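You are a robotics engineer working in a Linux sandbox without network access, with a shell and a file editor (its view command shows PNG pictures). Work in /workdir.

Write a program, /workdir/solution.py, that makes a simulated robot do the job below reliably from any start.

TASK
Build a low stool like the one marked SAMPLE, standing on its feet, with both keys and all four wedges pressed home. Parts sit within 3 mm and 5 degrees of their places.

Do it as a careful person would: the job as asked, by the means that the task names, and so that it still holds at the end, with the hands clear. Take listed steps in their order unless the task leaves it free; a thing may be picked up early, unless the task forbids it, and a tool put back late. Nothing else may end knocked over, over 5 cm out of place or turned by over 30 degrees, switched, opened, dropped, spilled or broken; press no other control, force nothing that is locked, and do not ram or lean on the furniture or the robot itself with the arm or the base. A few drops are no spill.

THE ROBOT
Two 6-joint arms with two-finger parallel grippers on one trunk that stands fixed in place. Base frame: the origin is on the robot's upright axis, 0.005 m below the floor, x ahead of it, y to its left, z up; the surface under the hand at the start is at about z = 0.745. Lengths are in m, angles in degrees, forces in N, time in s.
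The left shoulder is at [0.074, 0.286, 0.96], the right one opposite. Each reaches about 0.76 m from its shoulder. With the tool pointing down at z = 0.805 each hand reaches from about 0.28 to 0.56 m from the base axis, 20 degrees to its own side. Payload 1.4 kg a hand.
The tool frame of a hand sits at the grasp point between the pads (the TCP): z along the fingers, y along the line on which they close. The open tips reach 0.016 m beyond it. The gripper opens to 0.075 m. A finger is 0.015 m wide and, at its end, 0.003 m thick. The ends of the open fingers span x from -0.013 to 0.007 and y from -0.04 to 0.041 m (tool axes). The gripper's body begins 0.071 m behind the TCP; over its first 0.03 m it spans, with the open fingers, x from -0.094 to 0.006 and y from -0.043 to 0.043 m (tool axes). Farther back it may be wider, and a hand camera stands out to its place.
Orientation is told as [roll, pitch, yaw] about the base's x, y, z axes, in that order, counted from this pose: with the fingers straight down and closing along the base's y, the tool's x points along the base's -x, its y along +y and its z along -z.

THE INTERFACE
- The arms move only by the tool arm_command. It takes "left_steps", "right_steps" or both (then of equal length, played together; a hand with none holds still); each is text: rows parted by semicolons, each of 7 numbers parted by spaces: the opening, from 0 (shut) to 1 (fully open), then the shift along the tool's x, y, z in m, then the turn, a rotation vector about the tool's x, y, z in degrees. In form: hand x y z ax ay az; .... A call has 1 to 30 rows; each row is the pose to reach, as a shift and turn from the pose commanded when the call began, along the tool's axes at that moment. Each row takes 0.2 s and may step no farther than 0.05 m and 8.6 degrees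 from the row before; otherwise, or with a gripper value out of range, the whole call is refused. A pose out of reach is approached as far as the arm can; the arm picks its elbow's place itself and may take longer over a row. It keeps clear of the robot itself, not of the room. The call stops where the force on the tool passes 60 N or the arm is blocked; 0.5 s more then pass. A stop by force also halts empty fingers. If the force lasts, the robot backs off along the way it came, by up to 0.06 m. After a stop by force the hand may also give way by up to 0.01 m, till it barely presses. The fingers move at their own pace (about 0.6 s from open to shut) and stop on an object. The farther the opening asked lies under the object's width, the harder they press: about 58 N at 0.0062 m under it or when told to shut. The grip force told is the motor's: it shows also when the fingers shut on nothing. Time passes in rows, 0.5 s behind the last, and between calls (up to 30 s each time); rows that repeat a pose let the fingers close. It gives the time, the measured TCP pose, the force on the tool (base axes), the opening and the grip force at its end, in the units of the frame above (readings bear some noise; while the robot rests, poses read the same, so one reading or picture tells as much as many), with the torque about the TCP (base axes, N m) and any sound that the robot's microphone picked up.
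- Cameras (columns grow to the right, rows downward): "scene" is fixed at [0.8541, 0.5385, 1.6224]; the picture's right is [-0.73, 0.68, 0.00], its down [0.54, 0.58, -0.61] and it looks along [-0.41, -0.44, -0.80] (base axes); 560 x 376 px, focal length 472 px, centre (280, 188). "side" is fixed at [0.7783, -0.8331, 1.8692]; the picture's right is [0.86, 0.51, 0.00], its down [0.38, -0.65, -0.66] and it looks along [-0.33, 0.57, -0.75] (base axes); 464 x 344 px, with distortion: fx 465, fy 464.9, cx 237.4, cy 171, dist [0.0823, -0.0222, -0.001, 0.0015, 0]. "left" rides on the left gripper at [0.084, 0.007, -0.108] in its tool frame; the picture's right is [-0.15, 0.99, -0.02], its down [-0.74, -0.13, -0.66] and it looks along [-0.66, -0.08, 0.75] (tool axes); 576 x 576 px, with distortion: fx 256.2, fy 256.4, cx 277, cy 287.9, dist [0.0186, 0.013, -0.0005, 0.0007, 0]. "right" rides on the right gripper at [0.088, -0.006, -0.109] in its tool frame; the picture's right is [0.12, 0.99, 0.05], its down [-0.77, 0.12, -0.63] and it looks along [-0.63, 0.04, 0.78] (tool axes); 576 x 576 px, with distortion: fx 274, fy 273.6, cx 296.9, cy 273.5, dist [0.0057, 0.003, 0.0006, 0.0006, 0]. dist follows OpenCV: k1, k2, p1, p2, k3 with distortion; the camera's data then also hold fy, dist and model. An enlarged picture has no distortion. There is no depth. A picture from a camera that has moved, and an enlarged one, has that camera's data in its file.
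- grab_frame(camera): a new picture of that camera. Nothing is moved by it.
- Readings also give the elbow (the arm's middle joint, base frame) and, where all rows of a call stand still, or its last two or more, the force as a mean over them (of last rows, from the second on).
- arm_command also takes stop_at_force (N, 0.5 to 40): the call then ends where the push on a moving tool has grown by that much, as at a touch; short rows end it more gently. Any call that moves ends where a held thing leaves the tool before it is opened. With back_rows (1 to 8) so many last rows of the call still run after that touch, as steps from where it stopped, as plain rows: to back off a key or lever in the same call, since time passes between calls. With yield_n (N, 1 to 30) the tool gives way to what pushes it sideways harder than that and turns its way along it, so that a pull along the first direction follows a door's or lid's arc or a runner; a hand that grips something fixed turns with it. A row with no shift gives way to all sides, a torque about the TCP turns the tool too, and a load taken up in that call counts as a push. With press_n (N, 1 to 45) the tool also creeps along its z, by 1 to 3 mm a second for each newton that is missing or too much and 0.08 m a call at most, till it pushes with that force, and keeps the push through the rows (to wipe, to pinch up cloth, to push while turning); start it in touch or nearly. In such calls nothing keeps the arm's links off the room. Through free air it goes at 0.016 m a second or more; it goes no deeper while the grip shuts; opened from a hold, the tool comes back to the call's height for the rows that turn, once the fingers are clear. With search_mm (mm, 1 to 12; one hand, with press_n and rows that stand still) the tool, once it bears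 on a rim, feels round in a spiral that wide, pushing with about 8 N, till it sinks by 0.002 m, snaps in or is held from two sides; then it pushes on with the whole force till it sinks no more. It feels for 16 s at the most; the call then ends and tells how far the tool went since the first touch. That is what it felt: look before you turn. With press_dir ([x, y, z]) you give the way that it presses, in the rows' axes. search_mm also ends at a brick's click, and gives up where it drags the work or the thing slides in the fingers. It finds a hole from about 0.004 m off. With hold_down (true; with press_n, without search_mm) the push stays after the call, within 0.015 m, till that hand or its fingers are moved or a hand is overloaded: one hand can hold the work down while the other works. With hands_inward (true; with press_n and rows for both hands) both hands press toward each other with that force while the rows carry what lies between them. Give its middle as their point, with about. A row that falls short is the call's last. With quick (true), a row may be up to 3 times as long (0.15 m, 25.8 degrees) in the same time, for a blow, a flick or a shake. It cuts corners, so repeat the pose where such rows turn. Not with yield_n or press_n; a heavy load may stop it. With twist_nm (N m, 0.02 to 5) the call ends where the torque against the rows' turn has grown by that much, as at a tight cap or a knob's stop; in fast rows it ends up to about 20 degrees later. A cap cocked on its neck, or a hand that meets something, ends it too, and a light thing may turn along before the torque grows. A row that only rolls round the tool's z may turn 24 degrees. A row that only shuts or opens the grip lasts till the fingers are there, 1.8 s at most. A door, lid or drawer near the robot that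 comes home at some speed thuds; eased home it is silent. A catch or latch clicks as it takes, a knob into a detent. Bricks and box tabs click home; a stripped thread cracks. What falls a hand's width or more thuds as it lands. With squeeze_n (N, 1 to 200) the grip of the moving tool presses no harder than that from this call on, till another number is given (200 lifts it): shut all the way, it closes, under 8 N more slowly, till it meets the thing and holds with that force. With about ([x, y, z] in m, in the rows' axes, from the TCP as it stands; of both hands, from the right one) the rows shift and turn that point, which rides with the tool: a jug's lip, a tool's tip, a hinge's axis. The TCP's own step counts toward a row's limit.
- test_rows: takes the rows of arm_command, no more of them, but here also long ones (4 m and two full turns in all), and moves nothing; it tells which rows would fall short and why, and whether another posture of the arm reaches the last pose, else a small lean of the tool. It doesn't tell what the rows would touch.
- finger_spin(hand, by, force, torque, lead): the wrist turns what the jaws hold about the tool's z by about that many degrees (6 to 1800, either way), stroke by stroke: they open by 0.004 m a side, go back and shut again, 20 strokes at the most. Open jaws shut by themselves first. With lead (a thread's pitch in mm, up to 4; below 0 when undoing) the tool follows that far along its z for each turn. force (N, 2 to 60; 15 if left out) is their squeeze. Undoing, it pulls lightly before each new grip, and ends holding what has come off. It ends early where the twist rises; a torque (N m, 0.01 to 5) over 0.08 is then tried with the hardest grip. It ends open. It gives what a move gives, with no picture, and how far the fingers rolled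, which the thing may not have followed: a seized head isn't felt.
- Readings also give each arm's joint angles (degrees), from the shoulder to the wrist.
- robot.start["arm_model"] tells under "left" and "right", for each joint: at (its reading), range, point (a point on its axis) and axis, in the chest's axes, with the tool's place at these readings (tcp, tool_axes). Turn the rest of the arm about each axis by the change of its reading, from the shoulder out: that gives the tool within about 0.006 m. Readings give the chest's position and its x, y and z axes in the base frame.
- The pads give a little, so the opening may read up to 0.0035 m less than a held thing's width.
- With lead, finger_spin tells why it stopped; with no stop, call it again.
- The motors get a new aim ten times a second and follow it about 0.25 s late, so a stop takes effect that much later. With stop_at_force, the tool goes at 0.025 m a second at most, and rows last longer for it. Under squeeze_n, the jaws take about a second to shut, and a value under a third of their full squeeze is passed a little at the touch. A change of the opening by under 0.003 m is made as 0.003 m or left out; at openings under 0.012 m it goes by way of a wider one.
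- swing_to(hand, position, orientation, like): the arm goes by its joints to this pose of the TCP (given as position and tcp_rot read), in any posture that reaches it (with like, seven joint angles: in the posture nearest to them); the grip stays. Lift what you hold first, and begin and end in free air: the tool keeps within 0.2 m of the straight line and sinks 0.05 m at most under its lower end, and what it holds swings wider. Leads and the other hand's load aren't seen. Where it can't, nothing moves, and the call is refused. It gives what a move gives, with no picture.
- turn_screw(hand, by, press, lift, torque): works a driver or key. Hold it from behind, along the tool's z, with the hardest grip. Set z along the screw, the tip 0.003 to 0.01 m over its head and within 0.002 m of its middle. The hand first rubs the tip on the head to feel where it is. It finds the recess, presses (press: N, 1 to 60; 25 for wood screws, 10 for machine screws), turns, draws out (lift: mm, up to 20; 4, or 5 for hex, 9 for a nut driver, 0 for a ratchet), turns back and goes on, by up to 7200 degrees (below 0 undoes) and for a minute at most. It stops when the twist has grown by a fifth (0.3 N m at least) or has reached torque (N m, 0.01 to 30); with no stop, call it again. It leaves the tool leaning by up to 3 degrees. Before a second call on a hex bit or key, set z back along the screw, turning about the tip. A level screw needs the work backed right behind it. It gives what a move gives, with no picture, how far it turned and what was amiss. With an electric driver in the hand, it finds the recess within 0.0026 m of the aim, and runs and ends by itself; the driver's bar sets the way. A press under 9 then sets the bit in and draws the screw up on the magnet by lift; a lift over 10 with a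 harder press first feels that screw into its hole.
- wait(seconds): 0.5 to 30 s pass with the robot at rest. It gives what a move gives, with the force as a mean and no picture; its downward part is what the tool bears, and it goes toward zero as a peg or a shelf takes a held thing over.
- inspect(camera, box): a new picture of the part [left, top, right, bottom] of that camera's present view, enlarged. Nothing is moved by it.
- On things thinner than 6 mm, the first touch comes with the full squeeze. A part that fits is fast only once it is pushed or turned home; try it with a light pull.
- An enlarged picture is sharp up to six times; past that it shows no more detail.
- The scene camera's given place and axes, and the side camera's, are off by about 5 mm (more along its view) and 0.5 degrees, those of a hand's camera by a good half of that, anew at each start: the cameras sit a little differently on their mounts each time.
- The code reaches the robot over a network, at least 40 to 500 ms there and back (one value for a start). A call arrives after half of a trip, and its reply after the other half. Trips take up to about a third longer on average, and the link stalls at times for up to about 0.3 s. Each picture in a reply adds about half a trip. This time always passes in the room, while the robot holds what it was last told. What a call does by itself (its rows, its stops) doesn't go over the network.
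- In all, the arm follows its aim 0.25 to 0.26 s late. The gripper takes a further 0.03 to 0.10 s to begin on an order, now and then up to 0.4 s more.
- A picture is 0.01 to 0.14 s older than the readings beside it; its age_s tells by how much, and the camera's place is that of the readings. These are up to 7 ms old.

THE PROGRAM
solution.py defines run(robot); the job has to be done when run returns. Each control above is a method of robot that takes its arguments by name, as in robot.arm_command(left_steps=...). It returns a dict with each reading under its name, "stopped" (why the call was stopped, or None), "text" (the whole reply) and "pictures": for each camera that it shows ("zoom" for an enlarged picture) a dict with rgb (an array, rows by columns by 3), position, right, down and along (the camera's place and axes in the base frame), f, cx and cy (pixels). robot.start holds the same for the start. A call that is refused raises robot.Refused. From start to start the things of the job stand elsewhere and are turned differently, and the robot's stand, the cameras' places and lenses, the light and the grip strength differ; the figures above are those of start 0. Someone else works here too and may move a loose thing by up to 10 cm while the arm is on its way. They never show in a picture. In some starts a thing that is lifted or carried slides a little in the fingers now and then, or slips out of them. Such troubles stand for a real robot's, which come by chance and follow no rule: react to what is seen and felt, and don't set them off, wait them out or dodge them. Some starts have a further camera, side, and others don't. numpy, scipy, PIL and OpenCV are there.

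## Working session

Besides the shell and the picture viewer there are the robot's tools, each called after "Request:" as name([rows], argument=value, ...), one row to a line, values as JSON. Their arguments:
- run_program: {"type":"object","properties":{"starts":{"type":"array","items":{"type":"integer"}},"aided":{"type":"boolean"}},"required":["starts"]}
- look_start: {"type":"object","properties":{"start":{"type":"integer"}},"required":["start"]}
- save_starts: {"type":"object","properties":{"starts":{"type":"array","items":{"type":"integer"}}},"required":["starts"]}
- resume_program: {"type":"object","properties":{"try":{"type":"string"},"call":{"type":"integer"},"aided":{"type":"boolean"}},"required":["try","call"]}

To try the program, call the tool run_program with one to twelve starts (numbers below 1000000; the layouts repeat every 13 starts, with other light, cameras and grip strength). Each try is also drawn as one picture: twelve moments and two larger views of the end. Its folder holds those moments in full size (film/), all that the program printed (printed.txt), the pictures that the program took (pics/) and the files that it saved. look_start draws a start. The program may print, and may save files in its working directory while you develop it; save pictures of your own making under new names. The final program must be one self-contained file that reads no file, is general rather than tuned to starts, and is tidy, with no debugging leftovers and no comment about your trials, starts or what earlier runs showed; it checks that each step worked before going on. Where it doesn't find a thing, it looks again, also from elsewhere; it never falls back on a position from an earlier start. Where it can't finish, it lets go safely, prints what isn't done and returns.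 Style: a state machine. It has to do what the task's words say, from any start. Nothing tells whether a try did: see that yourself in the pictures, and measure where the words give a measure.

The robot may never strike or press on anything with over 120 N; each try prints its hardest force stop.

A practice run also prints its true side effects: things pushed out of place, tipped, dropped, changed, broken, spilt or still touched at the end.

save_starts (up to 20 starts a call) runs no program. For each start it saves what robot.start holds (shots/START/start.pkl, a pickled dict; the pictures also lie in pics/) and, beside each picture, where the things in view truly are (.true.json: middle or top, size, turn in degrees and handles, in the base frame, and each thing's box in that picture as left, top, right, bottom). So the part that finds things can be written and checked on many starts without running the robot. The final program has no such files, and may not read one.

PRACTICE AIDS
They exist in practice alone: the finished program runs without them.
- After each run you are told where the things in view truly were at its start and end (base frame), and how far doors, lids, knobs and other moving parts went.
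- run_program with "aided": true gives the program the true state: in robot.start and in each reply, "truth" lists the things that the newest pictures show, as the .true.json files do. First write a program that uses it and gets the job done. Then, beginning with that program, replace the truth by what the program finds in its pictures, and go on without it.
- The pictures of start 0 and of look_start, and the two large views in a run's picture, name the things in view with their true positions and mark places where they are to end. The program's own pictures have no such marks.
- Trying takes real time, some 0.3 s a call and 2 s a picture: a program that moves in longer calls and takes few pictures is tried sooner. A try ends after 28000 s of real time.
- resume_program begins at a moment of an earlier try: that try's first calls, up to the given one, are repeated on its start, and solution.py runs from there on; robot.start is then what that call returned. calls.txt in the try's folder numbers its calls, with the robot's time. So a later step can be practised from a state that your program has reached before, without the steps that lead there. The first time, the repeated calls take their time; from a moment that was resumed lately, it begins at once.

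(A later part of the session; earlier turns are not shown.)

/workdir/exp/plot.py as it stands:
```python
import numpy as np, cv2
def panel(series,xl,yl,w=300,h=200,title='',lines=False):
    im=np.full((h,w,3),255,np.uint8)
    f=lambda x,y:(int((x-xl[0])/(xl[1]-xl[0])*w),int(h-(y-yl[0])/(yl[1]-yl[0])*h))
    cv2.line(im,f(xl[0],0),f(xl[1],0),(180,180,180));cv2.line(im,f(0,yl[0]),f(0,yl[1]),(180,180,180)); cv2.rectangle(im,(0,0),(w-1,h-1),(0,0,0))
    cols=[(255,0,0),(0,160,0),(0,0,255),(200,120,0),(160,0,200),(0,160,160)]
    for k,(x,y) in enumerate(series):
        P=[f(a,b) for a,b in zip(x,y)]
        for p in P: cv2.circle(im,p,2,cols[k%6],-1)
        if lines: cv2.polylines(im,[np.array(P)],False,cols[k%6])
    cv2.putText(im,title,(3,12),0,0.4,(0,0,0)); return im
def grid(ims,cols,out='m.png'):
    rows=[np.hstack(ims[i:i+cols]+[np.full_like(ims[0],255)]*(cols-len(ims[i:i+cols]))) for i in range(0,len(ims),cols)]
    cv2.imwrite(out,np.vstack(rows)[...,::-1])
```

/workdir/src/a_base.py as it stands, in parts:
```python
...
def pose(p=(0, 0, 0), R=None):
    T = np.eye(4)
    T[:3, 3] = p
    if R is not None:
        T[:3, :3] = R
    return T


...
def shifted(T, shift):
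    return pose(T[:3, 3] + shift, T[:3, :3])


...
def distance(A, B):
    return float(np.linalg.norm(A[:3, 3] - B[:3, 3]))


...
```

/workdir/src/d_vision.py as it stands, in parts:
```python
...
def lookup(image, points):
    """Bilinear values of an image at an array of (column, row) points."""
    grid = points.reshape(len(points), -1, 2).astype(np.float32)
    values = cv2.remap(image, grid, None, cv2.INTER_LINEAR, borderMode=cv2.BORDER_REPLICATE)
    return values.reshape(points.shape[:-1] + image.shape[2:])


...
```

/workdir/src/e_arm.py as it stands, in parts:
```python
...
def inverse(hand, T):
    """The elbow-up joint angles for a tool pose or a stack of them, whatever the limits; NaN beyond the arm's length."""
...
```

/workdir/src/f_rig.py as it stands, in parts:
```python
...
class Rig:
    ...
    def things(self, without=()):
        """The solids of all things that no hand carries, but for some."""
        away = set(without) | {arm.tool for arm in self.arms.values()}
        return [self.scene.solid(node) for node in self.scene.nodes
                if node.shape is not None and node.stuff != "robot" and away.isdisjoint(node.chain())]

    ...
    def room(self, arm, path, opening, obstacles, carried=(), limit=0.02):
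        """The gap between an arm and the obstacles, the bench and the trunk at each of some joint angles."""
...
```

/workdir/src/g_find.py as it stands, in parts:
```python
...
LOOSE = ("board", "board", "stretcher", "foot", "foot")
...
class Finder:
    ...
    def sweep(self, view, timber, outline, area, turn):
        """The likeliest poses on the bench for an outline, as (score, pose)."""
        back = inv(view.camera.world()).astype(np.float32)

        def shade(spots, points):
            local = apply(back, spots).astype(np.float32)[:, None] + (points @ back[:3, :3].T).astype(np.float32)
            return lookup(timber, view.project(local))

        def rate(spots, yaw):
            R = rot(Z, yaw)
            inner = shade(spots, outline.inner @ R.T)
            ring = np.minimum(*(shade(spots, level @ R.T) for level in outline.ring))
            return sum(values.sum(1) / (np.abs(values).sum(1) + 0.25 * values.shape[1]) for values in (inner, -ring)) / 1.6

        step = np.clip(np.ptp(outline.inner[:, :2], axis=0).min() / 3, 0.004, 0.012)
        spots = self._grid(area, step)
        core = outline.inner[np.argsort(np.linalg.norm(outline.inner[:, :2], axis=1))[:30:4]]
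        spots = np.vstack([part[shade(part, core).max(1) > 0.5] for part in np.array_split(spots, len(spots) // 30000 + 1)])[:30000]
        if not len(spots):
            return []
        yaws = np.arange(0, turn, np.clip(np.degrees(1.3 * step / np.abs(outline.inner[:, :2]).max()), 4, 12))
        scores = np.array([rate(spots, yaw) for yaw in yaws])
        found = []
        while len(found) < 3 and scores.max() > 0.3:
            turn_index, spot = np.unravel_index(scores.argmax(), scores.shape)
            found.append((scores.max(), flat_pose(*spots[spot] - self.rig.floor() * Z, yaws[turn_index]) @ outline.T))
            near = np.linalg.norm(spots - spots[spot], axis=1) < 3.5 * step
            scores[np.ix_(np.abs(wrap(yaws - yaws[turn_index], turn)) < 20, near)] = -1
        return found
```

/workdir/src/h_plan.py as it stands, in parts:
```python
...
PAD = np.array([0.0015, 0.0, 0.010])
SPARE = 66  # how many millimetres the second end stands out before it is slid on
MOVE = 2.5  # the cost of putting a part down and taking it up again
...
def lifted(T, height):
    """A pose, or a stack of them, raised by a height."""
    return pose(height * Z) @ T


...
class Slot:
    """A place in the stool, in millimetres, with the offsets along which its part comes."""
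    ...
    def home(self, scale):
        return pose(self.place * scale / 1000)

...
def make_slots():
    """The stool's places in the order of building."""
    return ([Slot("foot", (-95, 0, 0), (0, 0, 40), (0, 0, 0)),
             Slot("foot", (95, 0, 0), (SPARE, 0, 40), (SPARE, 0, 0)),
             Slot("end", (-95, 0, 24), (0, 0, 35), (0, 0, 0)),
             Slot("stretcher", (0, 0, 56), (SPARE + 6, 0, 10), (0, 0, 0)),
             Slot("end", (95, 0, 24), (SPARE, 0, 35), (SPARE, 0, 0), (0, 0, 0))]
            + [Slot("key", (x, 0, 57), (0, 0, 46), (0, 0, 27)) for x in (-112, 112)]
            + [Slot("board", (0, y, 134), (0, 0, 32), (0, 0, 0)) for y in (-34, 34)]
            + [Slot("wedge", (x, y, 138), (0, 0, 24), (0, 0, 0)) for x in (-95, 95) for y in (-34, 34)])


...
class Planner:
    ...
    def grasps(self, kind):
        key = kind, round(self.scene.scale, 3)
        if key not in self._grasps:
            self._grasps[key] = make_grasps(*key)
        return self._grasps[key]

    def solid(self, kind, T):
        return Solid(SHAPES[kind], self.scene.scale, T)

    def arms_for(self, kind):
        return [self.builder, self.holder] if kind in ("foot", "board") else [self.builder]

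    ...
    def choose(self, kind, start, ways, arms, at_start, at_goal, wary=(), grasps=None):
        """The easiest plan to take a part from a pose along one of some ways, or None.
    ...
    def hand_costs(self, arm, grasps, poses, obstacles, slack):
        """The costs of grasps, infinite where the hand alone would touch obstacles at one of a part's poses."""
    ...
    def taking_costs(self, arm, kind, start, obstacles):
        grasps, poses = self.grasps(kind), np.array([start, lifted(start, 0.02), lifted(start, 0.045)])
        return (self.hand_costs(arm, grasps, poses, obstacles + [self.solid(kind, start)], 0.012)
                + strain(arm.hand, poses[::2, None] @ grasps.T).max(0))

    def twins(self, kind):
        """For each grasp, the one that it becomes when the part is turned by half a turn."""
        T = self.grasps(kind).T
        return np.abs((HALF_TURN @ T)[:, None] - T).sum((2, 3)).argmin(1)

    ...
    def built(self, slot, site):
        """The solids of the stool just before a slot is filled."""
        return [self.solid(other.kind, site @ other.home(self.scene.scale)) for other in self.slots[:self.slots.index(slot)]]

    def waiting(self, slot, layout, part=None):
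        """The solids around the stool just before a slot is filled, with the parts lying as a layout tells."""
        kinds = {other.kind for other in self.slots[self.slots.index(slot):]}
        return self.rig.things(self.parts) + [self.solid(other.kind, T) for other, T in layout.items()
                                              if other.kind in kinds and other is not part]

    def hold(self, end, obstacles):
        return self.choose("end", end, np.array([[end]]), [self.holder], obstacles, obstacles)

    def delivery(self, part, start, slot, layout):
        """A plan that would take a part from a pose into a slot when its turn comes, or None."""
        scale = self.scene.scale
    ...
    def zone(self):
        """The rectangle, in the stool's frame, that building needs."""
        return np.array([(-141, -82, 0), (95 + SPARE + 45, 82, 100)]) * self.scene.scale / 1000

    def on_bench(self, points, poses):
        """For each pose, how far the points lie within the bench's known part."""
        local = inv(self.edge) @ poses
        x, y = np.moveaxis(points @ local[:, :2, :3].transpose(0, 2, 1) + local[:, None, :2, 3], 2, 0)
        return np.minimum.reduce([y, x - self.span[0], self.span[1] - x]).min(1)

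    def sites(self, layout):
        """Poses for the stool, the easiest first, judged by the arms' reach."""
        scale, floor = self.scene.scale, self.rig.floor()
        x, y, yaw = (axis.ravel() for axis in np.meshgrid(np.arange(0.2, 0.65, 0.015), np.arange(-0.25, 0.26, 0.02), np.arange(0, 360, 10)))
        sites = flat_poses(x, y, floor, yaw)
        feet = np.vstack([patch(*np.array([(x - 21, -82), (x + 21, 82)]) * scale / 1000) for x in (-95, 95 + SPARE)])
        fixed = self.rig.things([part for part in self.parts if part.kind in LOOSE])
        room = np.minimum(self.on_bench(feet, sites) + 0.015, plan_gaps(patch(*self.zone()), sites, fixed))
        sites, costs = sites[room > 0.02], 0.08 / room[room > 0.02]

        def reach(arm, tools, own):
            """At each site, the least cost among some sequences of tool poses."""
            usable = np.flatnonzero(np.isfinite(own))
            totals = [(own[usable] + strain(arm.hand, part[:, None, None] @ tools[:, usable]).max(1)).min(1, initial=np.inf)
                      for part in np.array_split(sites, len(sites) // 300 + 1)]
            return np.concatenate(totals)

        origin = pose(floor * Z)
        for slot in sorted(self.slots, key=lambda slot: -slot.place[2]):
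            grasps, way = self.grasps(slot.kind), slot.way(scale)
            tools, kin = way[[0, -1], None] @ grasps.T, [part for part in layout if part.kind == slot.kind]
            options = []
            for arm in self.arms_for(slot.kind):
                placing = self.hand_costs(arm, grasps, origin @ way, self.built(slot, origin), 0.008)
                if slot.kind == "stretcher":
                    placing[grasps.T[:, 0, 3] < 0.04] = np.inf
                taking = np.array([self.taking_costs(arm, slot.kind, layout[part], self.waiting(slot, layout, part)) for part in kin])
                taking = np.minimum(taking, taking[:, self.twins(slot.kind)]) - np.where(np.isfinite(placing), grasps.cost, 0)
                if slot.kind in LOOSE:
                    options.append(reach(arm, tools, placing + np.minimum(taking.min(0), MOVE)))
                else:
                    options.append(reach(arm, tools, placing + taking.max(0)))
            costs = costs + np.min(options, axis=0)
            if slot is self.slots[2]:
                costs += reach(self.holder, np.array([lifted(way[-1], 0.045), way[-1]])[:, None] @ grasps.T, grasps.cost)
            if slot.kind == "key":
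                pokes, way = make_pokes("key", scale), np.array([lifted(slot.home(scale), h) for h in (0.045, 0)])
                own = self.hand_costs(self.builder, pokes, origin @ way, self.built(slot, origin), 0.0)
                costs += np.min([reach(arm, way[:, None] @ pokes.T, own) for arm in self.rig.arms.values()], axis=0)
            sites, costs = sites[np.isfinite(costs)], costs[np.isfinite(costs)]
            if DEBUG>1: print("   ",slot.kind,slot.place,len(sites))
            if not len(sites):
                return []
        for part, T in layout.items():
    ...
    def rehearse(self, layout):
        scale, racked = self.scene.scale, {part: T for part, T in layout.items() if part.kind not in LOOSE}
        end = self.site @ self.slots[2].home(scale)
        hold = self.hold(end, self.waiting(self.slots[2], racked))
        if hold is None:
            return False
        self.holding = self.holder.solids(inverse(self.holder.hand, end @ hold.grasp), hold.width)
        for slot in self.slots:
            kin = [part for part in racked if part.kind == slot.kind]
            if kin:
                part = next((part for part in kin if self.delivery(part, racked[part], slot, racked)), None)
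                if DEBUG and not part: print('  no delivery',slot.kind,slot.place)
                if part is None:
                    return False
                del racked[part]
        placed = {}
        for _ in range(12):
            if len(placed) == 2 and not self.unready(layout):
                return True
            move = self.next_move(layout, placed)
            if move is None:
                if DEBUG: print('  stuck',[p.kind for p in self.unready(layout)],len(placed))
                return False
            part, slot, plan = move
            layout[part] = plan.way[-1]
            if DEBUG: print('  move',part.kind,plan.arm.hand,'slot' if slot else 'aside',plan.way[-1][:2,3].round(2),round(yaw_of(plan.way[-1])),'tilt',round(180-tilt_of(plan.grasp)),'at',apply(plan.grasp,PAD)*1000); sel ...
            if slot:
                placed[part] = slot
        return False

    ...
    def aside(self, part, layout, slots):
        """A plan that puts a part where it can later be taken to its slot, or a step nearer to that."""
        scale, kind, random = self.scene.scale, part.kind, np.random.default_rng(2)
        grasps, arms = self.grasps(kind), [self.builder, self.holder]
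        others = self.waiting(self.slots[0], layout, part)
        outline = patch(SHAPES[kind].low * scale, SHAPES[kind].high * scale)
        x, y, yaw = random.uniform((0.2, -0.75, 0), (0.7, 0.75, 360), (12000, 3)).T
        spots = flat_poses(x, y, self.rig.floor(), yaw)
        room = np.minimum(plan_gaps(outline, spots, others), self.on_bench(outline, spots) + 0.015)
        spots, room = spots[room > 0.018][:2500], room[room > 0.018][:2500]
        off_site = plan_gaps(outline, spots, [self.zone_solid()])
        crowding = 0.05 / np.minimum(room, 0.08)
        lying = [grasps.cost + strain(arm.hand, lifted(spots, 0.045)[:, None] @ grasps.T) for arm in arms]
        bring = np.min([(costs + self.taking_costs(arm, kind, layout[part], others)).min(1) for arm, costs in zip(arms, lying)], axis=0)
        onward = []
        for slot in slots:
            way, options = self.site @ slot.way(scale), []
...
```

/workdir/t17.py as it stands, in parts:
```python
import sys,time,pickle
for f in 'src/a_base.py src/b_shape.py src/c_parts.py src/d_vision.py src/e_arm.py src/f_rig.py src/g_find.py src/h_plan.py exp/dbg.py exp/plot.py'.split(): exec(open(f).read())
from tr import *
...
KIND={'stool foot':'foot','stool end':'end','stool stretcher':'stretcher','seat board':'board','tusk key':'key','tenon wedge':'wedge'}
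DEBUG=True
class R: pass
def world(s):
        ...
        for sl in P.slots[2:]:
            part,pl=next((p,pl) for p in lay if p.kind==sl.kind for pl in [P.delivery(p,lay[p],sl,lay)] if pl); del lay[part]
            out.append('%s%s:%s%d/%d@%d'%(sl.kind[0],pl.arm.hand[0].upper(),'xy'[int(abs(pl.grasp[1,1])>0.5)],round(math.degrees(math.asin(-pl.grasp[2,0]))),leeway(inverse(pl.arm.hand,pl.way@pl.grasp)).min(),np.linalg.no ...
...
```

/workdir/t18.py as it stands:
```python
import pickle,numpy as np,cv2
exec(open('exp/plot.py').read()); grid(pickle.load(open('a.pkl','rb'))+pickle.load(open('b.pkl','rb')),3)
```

View /workdir/m.png

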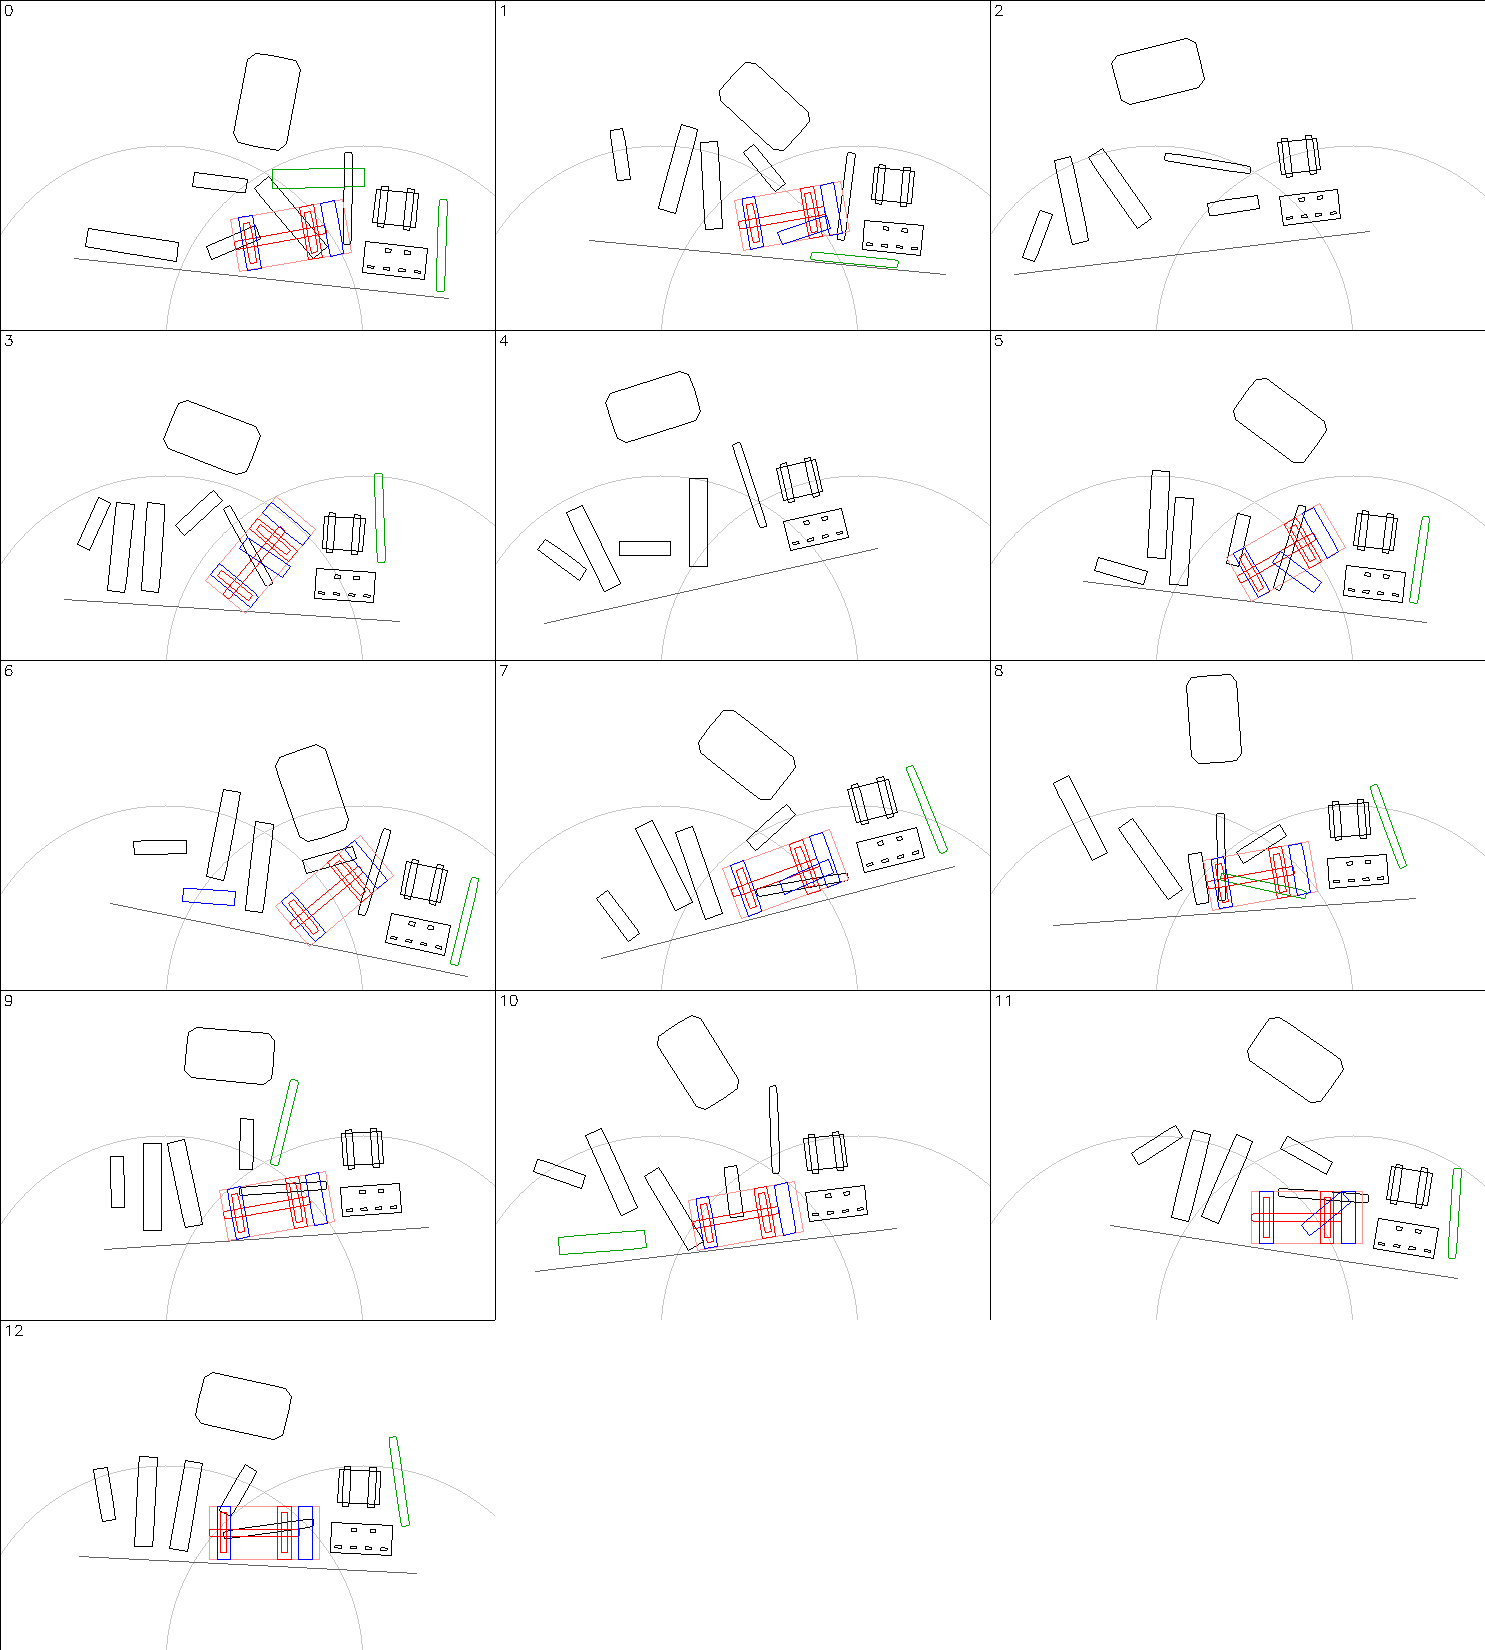

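```bash
cd /workdir && python3 - <<'E'
s=open('src/h_plan.py').read()
def rp(a,b,n=1):
    global s
    assert s.count(a)>=1,a
    s=s.replace(a,b)
rp('SPARE = 66  # how many millimetres the second end stands out before it is slid on','SPARE = 66  # how many millimetres the first end is drawn out till the second one stands')
a=s.index('    return ([Slot("foot", (-95'); b=s.index('            + [Slot("key"')
s=s[:a]+'''    return ([Slot("foot", (x, 0, 0), (0, 0, 40), (0, 0, 0)) for x in (-95, 95)]
            + [Slot("end", (-95, 0, 24), (0, 0, 35), (0, 0, 0)),
               Slot("stretcher", (0, 0, 56), (6, 0, 10), (-SPARE, 0, 0)),
               Slot("end", (95, 0, 24), (0, 0, 35), (-24, 0, 0), (0, 0, 0))]
'''+s[b:]
rp('''        return [self.builder, self.holder] if kind in ("foot", "board") else [self.builder]''','''        return [self.builder] if kind in ("end", "stretcher") else [self.builder, self.holder]''')
rp('''        return [self.solid(other.kind, site @ other.home(self.scene.scale)) for other in self.slots[:self.slots.index(slot)]]
''','''        scale, count = self.scene.scale, self.slots.index(slot)
        drawn = pose(-SPARE * scale / 1000 * X) if count in (3, 4) else np.eye(4)
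        return [self.solid(other.kind, site @ (drawn if other.place[0] <= 0 else np.eye(4)) @ other.home(scale))
                for other in self.slots[:count]]

    def supply(self, kind, parts):
        """The parts of a kind in the order of their use, which begins on the holder's side."""
        shoulder = self.holder.links[0].T
        return sorted((part for part in parts if part.kind == kind), key=lambda part: distance(part.world(), shoulder))
''')
rp('''    def hold(self, end, obstacles):
        return self.choose("end", end, np.array([[end]]), [self.holder], obstacles, obstacles)
''','''    def hold(self, end, obstacles):
        """A plan for the holder to take the first end where it stands and draw it out."""
        drawn = shifted(end, -SPARE * self.scene.scale / 1000 * self.site[:3, 0])
        return self.choose("end", end, np.array([[end, drawn]]), [self.holder], obstacles, obstacles)
''')
rp("[(-141, -82, 0), (95 + SPARE + 45, 82, 100)]","[(-141 - SPARE, -82, 0), (130, 82, 100)]")
rp("for x in (-95, 95 + SPARE)])","for x in (-95 - SPARE, 95)])")
rp("np.arange(-0.25, 0.26, 0.02)","np.arange(-0.3, 0.31, 0.015)")
a=s.index("            tools, kin = way[[0, -1]"); b=s.index("            if slot.kind == \"key\":")
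s=s[:a]+'''            tools, kin = way[[0, -1], None] @ grasps.T, self.supply(slot.kind, layout)
            if slot.kind not in LOOSE:
                kin = kin[[other for other in self.slots if other.kind == slot.kind].index(slot):]
            around = {part: T for part, T in layout.items() if part in kin or part.kind != slot.kind}
            options = []
            for arm in self.arms_for(slot.kind):
                placing = self.hand_costs(arm, grasps, origin @ way, self.built(slot, origin), 0.008)
                taking = np.min([self.taking_costs(arm, slot.kind, layout[part], self.waiting(slot, around, part))
                                 for part in (kin if slot.kind in LOOSE else kin[:1])], axis=0)
                taking = np.minimum(taking, taking[self.twins(slot.kind)]) - grasps.cost
                options.append(reach(arm, tools, placing + (np.minimum(taking, MOVE) if slot.kind in LOOSE else taking)))
            costs = costs + np.min(options, axis=0)
            if slot is self.slots[2]:
                way = np.array([lifted(way[-1], 0.045), shifted(way[-1], -SPARE * scale / 1000 * X)])
                costs += reach(self.holder, way[:, None] @ grasps.T, grasps.cost)
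'''+s[b:]
rp("inverse(self.holder.hand, end @ hold.grasp)","inverse(self.holder.hand, hold.way[-1] @ hold.grasp)")
rp("            kin = [part for part in racked if part.kind == slot.kind]\n","            kin = self.supply(slot.kind, racked)\n")
rp("self.on_bench(outline, spots) + 0.015)","self.on_bench(outline, spots) + 0.005)")
rp("sites, costs = sites[room > 0.02], 0.08 / room[room > 0.02]","sites, costs = sites[room > 0.015], 0.05 / room[room > 0.015]")
rp("self.on_bench(feet, sites) + 0.015","self.on_bench(feet, sites) + 0.012")
open('src/h_plan.py','w').write(s)
s=open('t17.py').read()
s=s.replace("for p in lay if p.kind==sl.kind for pl","for p in P.supply(sl.kind,lay) for pl").replace("DEBUG=True","DEBUG=1+(len(sys.argv)==3)")
open('t17.py','w').write(s)
E
export OMP_NUM_THREADS=1 OPENBLAS_NUM_THREADS=1; python3 t17.py a.pkl 0 1 2 3 4 5 6 > o1.txt & python3 t17.py b.pkl 7 8 9 10 11 12 > o2.txt; wait; cat o1.txt o2.txt | cut -c1-200;  python3 t18.py; python3 t17.py c.pkl 4
```

```text
START 0
START 7
START 4Traceback (most recent call last):
  File "/workdir/t17.py", line 39, in <module>
    S=P.choose_site(); print(' ->',S is not None,'%.0fs'%(time.time()-t0))
  File "<string>", line 296, in choose_site
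  File "<string>", line 250, in sites
  File "<string>", line 107, in plan_gaps
  File "<string>", line 16, in lookup
cv2.error: OpenCV(4.12.0) /io/opencv/modules/imgproc/src/imgwarp.cpp:1713: error: (-215:Assertion failed) dst.cols < SHRT_MAX && dst.rows < SHRT_MAX && src.cols < SHRT_MAX && src.rows < SHRT_MAX in function 'remap'

Traceback (most recent call last):
  File "/workdir/t17.py", line 39, in <module>
    S=P.choose_site(); print(' ->',S is not None,'%.0fs'%(time.time()-t0))
  File "<string>", line 296, in choose_site
  File "<string>", line 250, in sites
  File "<string>", line 107, in plan_gaps
  File "<string>", line 16, in lookup
cv2.error: OpenCV(4.12.0) /io/opencv/modules/imgproc/src/imgwarp.cpp:1713: error: (-215:Assertion failed) dst.cols < SHRT_MAX && dst.rows < SHRT_MAX && src.cols < SHRT_MAX && src.rows < SHRT_MAX in function 'remap'

Traceback (most recent call last):
  File "/workdir/t17.py", line 39, in <module>
    S=P.choose_site(); print(' ->',S is not None,'%.0fs'%(time.time()-t0))
  File "<string>", line 296, in choose_site
  File "<string>", line 250, in sites
  File "<string>", line 107, in plan_gaps
  File "<string>", line 16, in lookup
cv2.error: OpenCV(4.12.0) /io/opencv/modules/imgproc/src/imgwarp.cpp:1713: error: (-215:Assertion failed) dst.cols < SHRT_MAX && dst.rows < SHRT_MAX && src.cols < SHRT_MAX && src.rows < SHRT_MAX in function 'remap'
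```

```bash
cd /workdir && python3 - <<'E'
s=open('src/d_vision.py').read()
s=s.replace('''    values = cv2.remap(image, grid, None, cv2.INTER_LINEAR, borderMode=cv2.BORDER_REPLICATE)
    return values.reshape(''','''    values = [cv2.remap(image, part, None, cv2.INTER_LINEAR, borderMode=cv2.BORDER_REPLICATE)
              for part in np.array_split(grid, len(grid) // 30000 + 1)]
    return np.concatenate(values).reshape(''')
open('src/d_vision.py','w').write(s)
s=open('src/g_find.py').read()
s=s.replace("        spots = np.vstack([part[shade(part, core).max(1) > 0.5] for part in np.array_split(spots, len(spots) // 30000 + 1)])[:30000]\n","        spots = spots[shade(spots, core).max(1) > 0.5]\n")
open('src/g_find.py','w').write(s)
s=open('src/h_plan.py').read()
s=s.replace('''        fixed = self.rig.things([part''','''        sites = sites[self.on_bench(feet, sites) > 0]
        fixed = self.rig.things([part''')
open('src/h_plan.py','w').write(s)
E
export OMP_NUM_THREADS=1 OPENBLAS_NUM_THREADS=1; python3 t17.py a.pkl 0 1 2 3 4 5 6 > o1.txt & python3 t17.py b.pkl 7 8 9 10 11 12 > o2.txt; wait; cat o1.txt o2.txt | cut -c1-200;  python3 t18.py; python3 t17.py c.pkl 4
```

```text
START 0
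sites 1240 [13.55 13.61 14.07 14.21 14.27]
 site [ 0.37 -0.09] -90 8s
  move board right aside [ 0.61 -0.1 ] -34 tilt 40 at [-24.73   0.    10.63]
  move foot left slot [0.37 0.  ] -90 tilt 8 at [0.   0.   9.21]
  move foot left slot [ 0.37 -0.18] -90 tilt 40 at [  0.   -19.78  10.63]
 -> True 9s
    eR:x16/25@0 sR:y32/38@24 eR:x8/34@0 kR:y8/16@0 kR:y0/18@0 bL:y16/13@0 bR:y40/30@24 wR:x8/16@0 wR:y16/15@0 wR:x0/19@0 wR:x0/13@0
START 1
sites 600 [20.29 20.31 20.33 20.36 20.47]
 site [ 0.43 -0.15] -90 6s
  move stretcher right aside [ 0.6  -0.27] 121 tilt 0 at [23.57  0.   18.86]
  move foot right slot [ 0.43 -0.06] 90 tilt 32 at [ 0.   18.86 10.5 ]
  move foot left aside [ 0.38 -0.2 ] 13 tilt 32 at [ 0.   18.86 10.5 ]
  move foot right slot [ 0.43 -0.24] -90 tilt 0 at [0.  0.  8.5]
 -> True 7s
    eR:x16/26@0 sR:y-15/15@47 eR:x24/42@0 kR:y8/17@0 kR:y0/27@0 bL:y32/13@23 bL:y46/13@23 wR:x8/20@0 wR:x16/16@0 wR:x8/28@0 wR:x8/22@0
START 2
sites 44 [29.33 30.61 30.95 31.18 31.36]
 site [0.44 0.06] -80 5s
  move foot left slot [0.42 0.15] 100 tilt 16 at [0.   0.   9.78]
  move foot left slot [ 0.46 -0.03] -80 tilt 24 at [ 0.    0.   10.22]
  stuck ['stretcher'] 2
 site [0.44 0.09] -80 8s
  no delivery key [-112.    0.   57.]
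 site [0.47 0.08] -90 8s
  no delivery key [-112.    0.   57.]
 site [0.44 0.12] -80 8s
  no delivery key [-112.    0.   57.]
 site [0.44 0.15] -80 8s
  no delivery key [-112.    0.   57.]
 site [0.49 0.11] -80 8s
  no delivery key [-112.    0.   57.]
 site [0.5  0.06] -90 8s
  no delivery key [-112.    0.   57.]
 site [0.47 0.14] -80 8s
  no delivery key [-112.    0.   57.]
 -> False 8s
START 3
sites 728 [16.78 17.44 17.56 17.58 17.73]
 site [0.35 0.  ] -90 10s
  move stretcher right aside [ 0.53 -0.35] -178 tilt 16 at [23.85  0.   19.08]
  move foot left slot [0.35 0.09] 90 tilt 16 at [0.   0.   9.78]
  move foot left slot [ 0.35 -0.09] -90 tilt 16 at [0.   0.   9.78]
 -> True 11s
    eR:x16/13@0 sR:y32/37@23 eR:x8/34@0 kR:y24/18@0 kR:y24/40@0 bL:y8/25@0 bL:y8/17@0 wR:y40/33@0 wR:y24/12@0 wR:x8/28@0 wR:x8/24@0
START 4
sites 43 [33.35 34.17 34.83 35.36 36.51]
 site [0.44 0.06] -80 5s
  move stretcher right aside [ 0.61 -0.28] -166 tilt 46 at [23.65  0.   18.92]
  move board left aside [0.55 0.32] 98 tilt 8 at [0.   0.   9.21]
  move foot left slot [0.42 0.15] -80 tilt 8 at [0.   0.   9.21]
  move foot left slot [ 0.46 -0.03] -80 tilt 16 at [0.   0.   9.78]
 -> True 7s
    eR:x40/16@23 sR:y32/13@23 eR:x40/39@23 kR:y46/9@0 kR:y0/10@0 bL:y8/19@0 bL:y16/13@0 wR:y40/10@0 wR:x52/14@0 wR:x16/19@0 wR:x24/13@0
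START 5
sites 1090 [15.26 15.42 15.51 15.51 15.67]
 site [ 0.38 -0.1 ] -90 8s
  move stretcher right aside [ 0.56 -0.14] -100 tilt 0 at [23.57  0.   18.86]
  move foot left slot [ 0.38 -0.02] -90 tilt 8 at [0.   0.   9.21]
  move foot right slot [ 0.38 -0.19] 90 tilt 24 at [ 0.    0.   10.22]
 -> True 10s
    eR:x16/27@0 sR:y32/37@47 eR:x8/37@0 kR:y8/19@0 kR:y0/20@0 bL:y24/17@0 bL:y32/13@0 wR:x8/20@0 wR:x16/19@0 wR:x8/30@0 wR:x8/26@0
START 6
sites 993 [12.54 12.61 12.7  12.73 12.75]
 site [ 0.34 -0.22] -100 7s
  move stretcher right aside [ 0.54 -0.43] 83 tilt 0 at [ 0.    0.   19.28]
  move foot right slot [ 0.35 -0.13] -100 tilt 15 at [0.   0.   9.72]
  move foot left aside [ 0.36 -0.05] -105 tilt 8 at [0.   0.   9.21]
  move foot right slot [ 0.32 -0.32] -100 tilt 0 at [0.  0.  8.5]
 -> True 10s
    eR:x8/35@0 sR:y32/36@24 eR:x8/39@0 kR:y8/31@0 kR:y0/30@0 bR:y24/35@0 bL:y46/9@24 wR:y-15/8@0 wR:y-30/9@0 wR:x0/23@0 wR:x8/30@0
START 7
sites 203 [27.63 28.37 28.51 28.56 28.69]
 site [ 0.46 -0.09] -70 5s
  move stretcher right aside [ 0.54 -0.24] 21 tilt 8 at [ 0.    0.   19.86]
  move foot left slot [ 0.42 -0.  ] -70 tilt 8 at [0.   0.   9.21]
  move foot left aside [ 0.44 -0.14] 24 tilt 40 at [ 0.   19.86 10.63]
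  move foot right slot [ 0.49 -0.18] 110 tilt 8 at [0.   0.   9.21]
 -> True 7s
    eR:x40/40@24 sR:y32/23@24 eR:x46/44@24 kR:y24/15@0 kR:y24/14@0 bL:y32/15@0 bL:y40/15@0 wR:x16/20@0 wR:x24/14@0 wR:x16/26@0 wR:x24/20@0
START 8
sites 152 [24.26 24.45 24.52 24.63 24.65]
 site [ 0.46 -0.06] -80 5s
  move stretcher left aside [0.38 0.39] -103 tilt 16 at [46.8   0.   18.72]
  move foot left slot [0.44 0.03] -80 tilt 32 at [ 0.   0.  10.5]
  move foot right slot [ 0.47 -0.15] 100 tilt 40 at [ 0.   18.72 10.63]
 -> True 6s
    eR:x32/26@0 sR:y40/22@117 eR:x32/38@0 kR:y24/11@0 kR:y0/19@0 bL:y24/12@0 bL:y40/16@0 wR:x16/14@0 wR:x32/17@0 wR:x8/22@0 wR:x16/16@0
START 9
sites 148 [24.24 24.32 24.53 24.62 24.72]
 site [ 0.46 -0.07] -80 5s
  move stretcher left aside [ 0.7  -0.06] 166 tilt 52 at [65.73  0.   18.78]
  move foot left slot [0.44 0.01] -80 tilt 16 at [0.   0.   9.78]
  move foot right slot [ 0.47 -0.16] -80 tilt 40 at [  0.   -56.34  10.63]
 -> True 6s
    eR:x32/28@0 sR:y52/16@23 eR:x32/39@0 kR:y24/13@0 kR:y0/20@0 bL:y32/18@0 bL:y40/14@0 wR:y-30/9@0 wR:x32/20@0 wR:x8/23@0 wR:x16/17@0
START 10
sites 140 [25.25 25.79 26.33 27.46 28.35]
 site [0.43 0.  ] -80 5s
  move board left aside [0.33 0.48] 95 tilt 0 at [0.  0.  8.5]
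  move foot left slot [0.41 0.09] 100 tilt 16 at [0.   0.   9.78]
  move foot left slot [ 0.44 -0.09] 100 tilt 32 at [ 0.   18.78 10.5 ]
 -> True 6s
    eR:x32/19@0 sR:y46/23@23 eR:x32/37@0 kR:y32/11@0 kR:y0/16@0 bL:y16/19@0 bL:y24/15@0 wR:y40/22@0 wR:x40/17@0 wR:x8/19@0 wR:x16/15@0
START 11
sites 908 [20.15 20.17 20.23 20.32 20.35]
 site [ 0.4  -0.19] -100 9s
  move stretcher right aside [ 0.42 -0.59] 176 tilt 8 at [ 0.    0.   19.36]
  move foot right slot [ 0.41 -0.1 ] -100 tilt 32 at [ 0.   0.  10.5]
  move foot left aside [ 0.45 -0.  ] -121 tilt 40 at [  0.   -19.36  10.63]
  move foot right slot [ 0.38 -0.29] -100 tilt 8 at [0.   0.   9.21]
 -> True 11s
    eR:x16/31@0 sR:y32/37@24 eR:x16/43@0 kR:y8/23@0 kR:y0/26@0 bL:y40/12@24 bL:y52/14@72 wR:x8/21@0 wR:x16/22@0 wR:x8/28@0 wR:x8/25@0
START 12
sites 60 [25.45 25.99 26.53 26.68 27.49]
 site [ 0.46 -0.04] -90 4s
  move stretcher right aside [ 0.61 -0.41] -172 tilt 24 at [24.2   0.   19.36]
  move foot left slot [0.46 0.05] -90 tilt 24 at [ 0.    0.   10.22]
  move foot left slot [ 0.46 -0.14] 90 tilt 40 at [ 0.   19.36 10.63]
 -> True 5s
    eR:x32/19@0 sR:y32/26@24 eR:x24/34@0 kR:y32/13@0 kR:y0/13@0 bL:y24/14@0 bL:y40/12@0 wR:y40/24@0 wR:x40/17@0 wR:x8/23@0 wR:x16/19@0
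START 4
    wedge [-95. -34. 138.] 5857
    wedge [-95.  34. 138.] 4791
    wedge [ 95. -34. 138.] 3942
    wedge [ 95.  34. 138.] 1679
    board [  0. -34. 134.] 1679
    board [  0.  34. 134.] 1679
    key [-112.    0.   57.] 326
    key [112.   0.  57.] 108
    stretcher [ 0.  0. 56.] 108
    end [-95.   0.  24.] 43
    end [95.  0. 24.] 43
    foot [-95.   0.   0.] 43
    foot [95.  0.  0.] 43
sites 43 [33.35 34.17 34.83 35.36 36.51]
 site [0.44 0.06] -80 5s
  move stretcher right aside [ 0.61 -0.28] -166 tilt 46 at [23.65  0.   18.92]
  move board left aside [0.55 0.32] 98 tilt 8 at [0.   0.   9.21]
  move foot left slot [0.42 0.15] -80 tilt 8 at [0.   0.   9.21]
  move foot left slot [ 0.46 -0.03] -80 tilt 16 at [0.   0.   9.78]
 -> True 7s
    eR:x40/16@23 sR:y32/13@23 eR:x40/39@23 kR:y46/9@0 kR:y0/10@0 bL:y8/19@0 bL:y16/13@0 wR:y40/10@0 wR:x52/14@0 wR:x16/19@0 wR:x24/13@0
```

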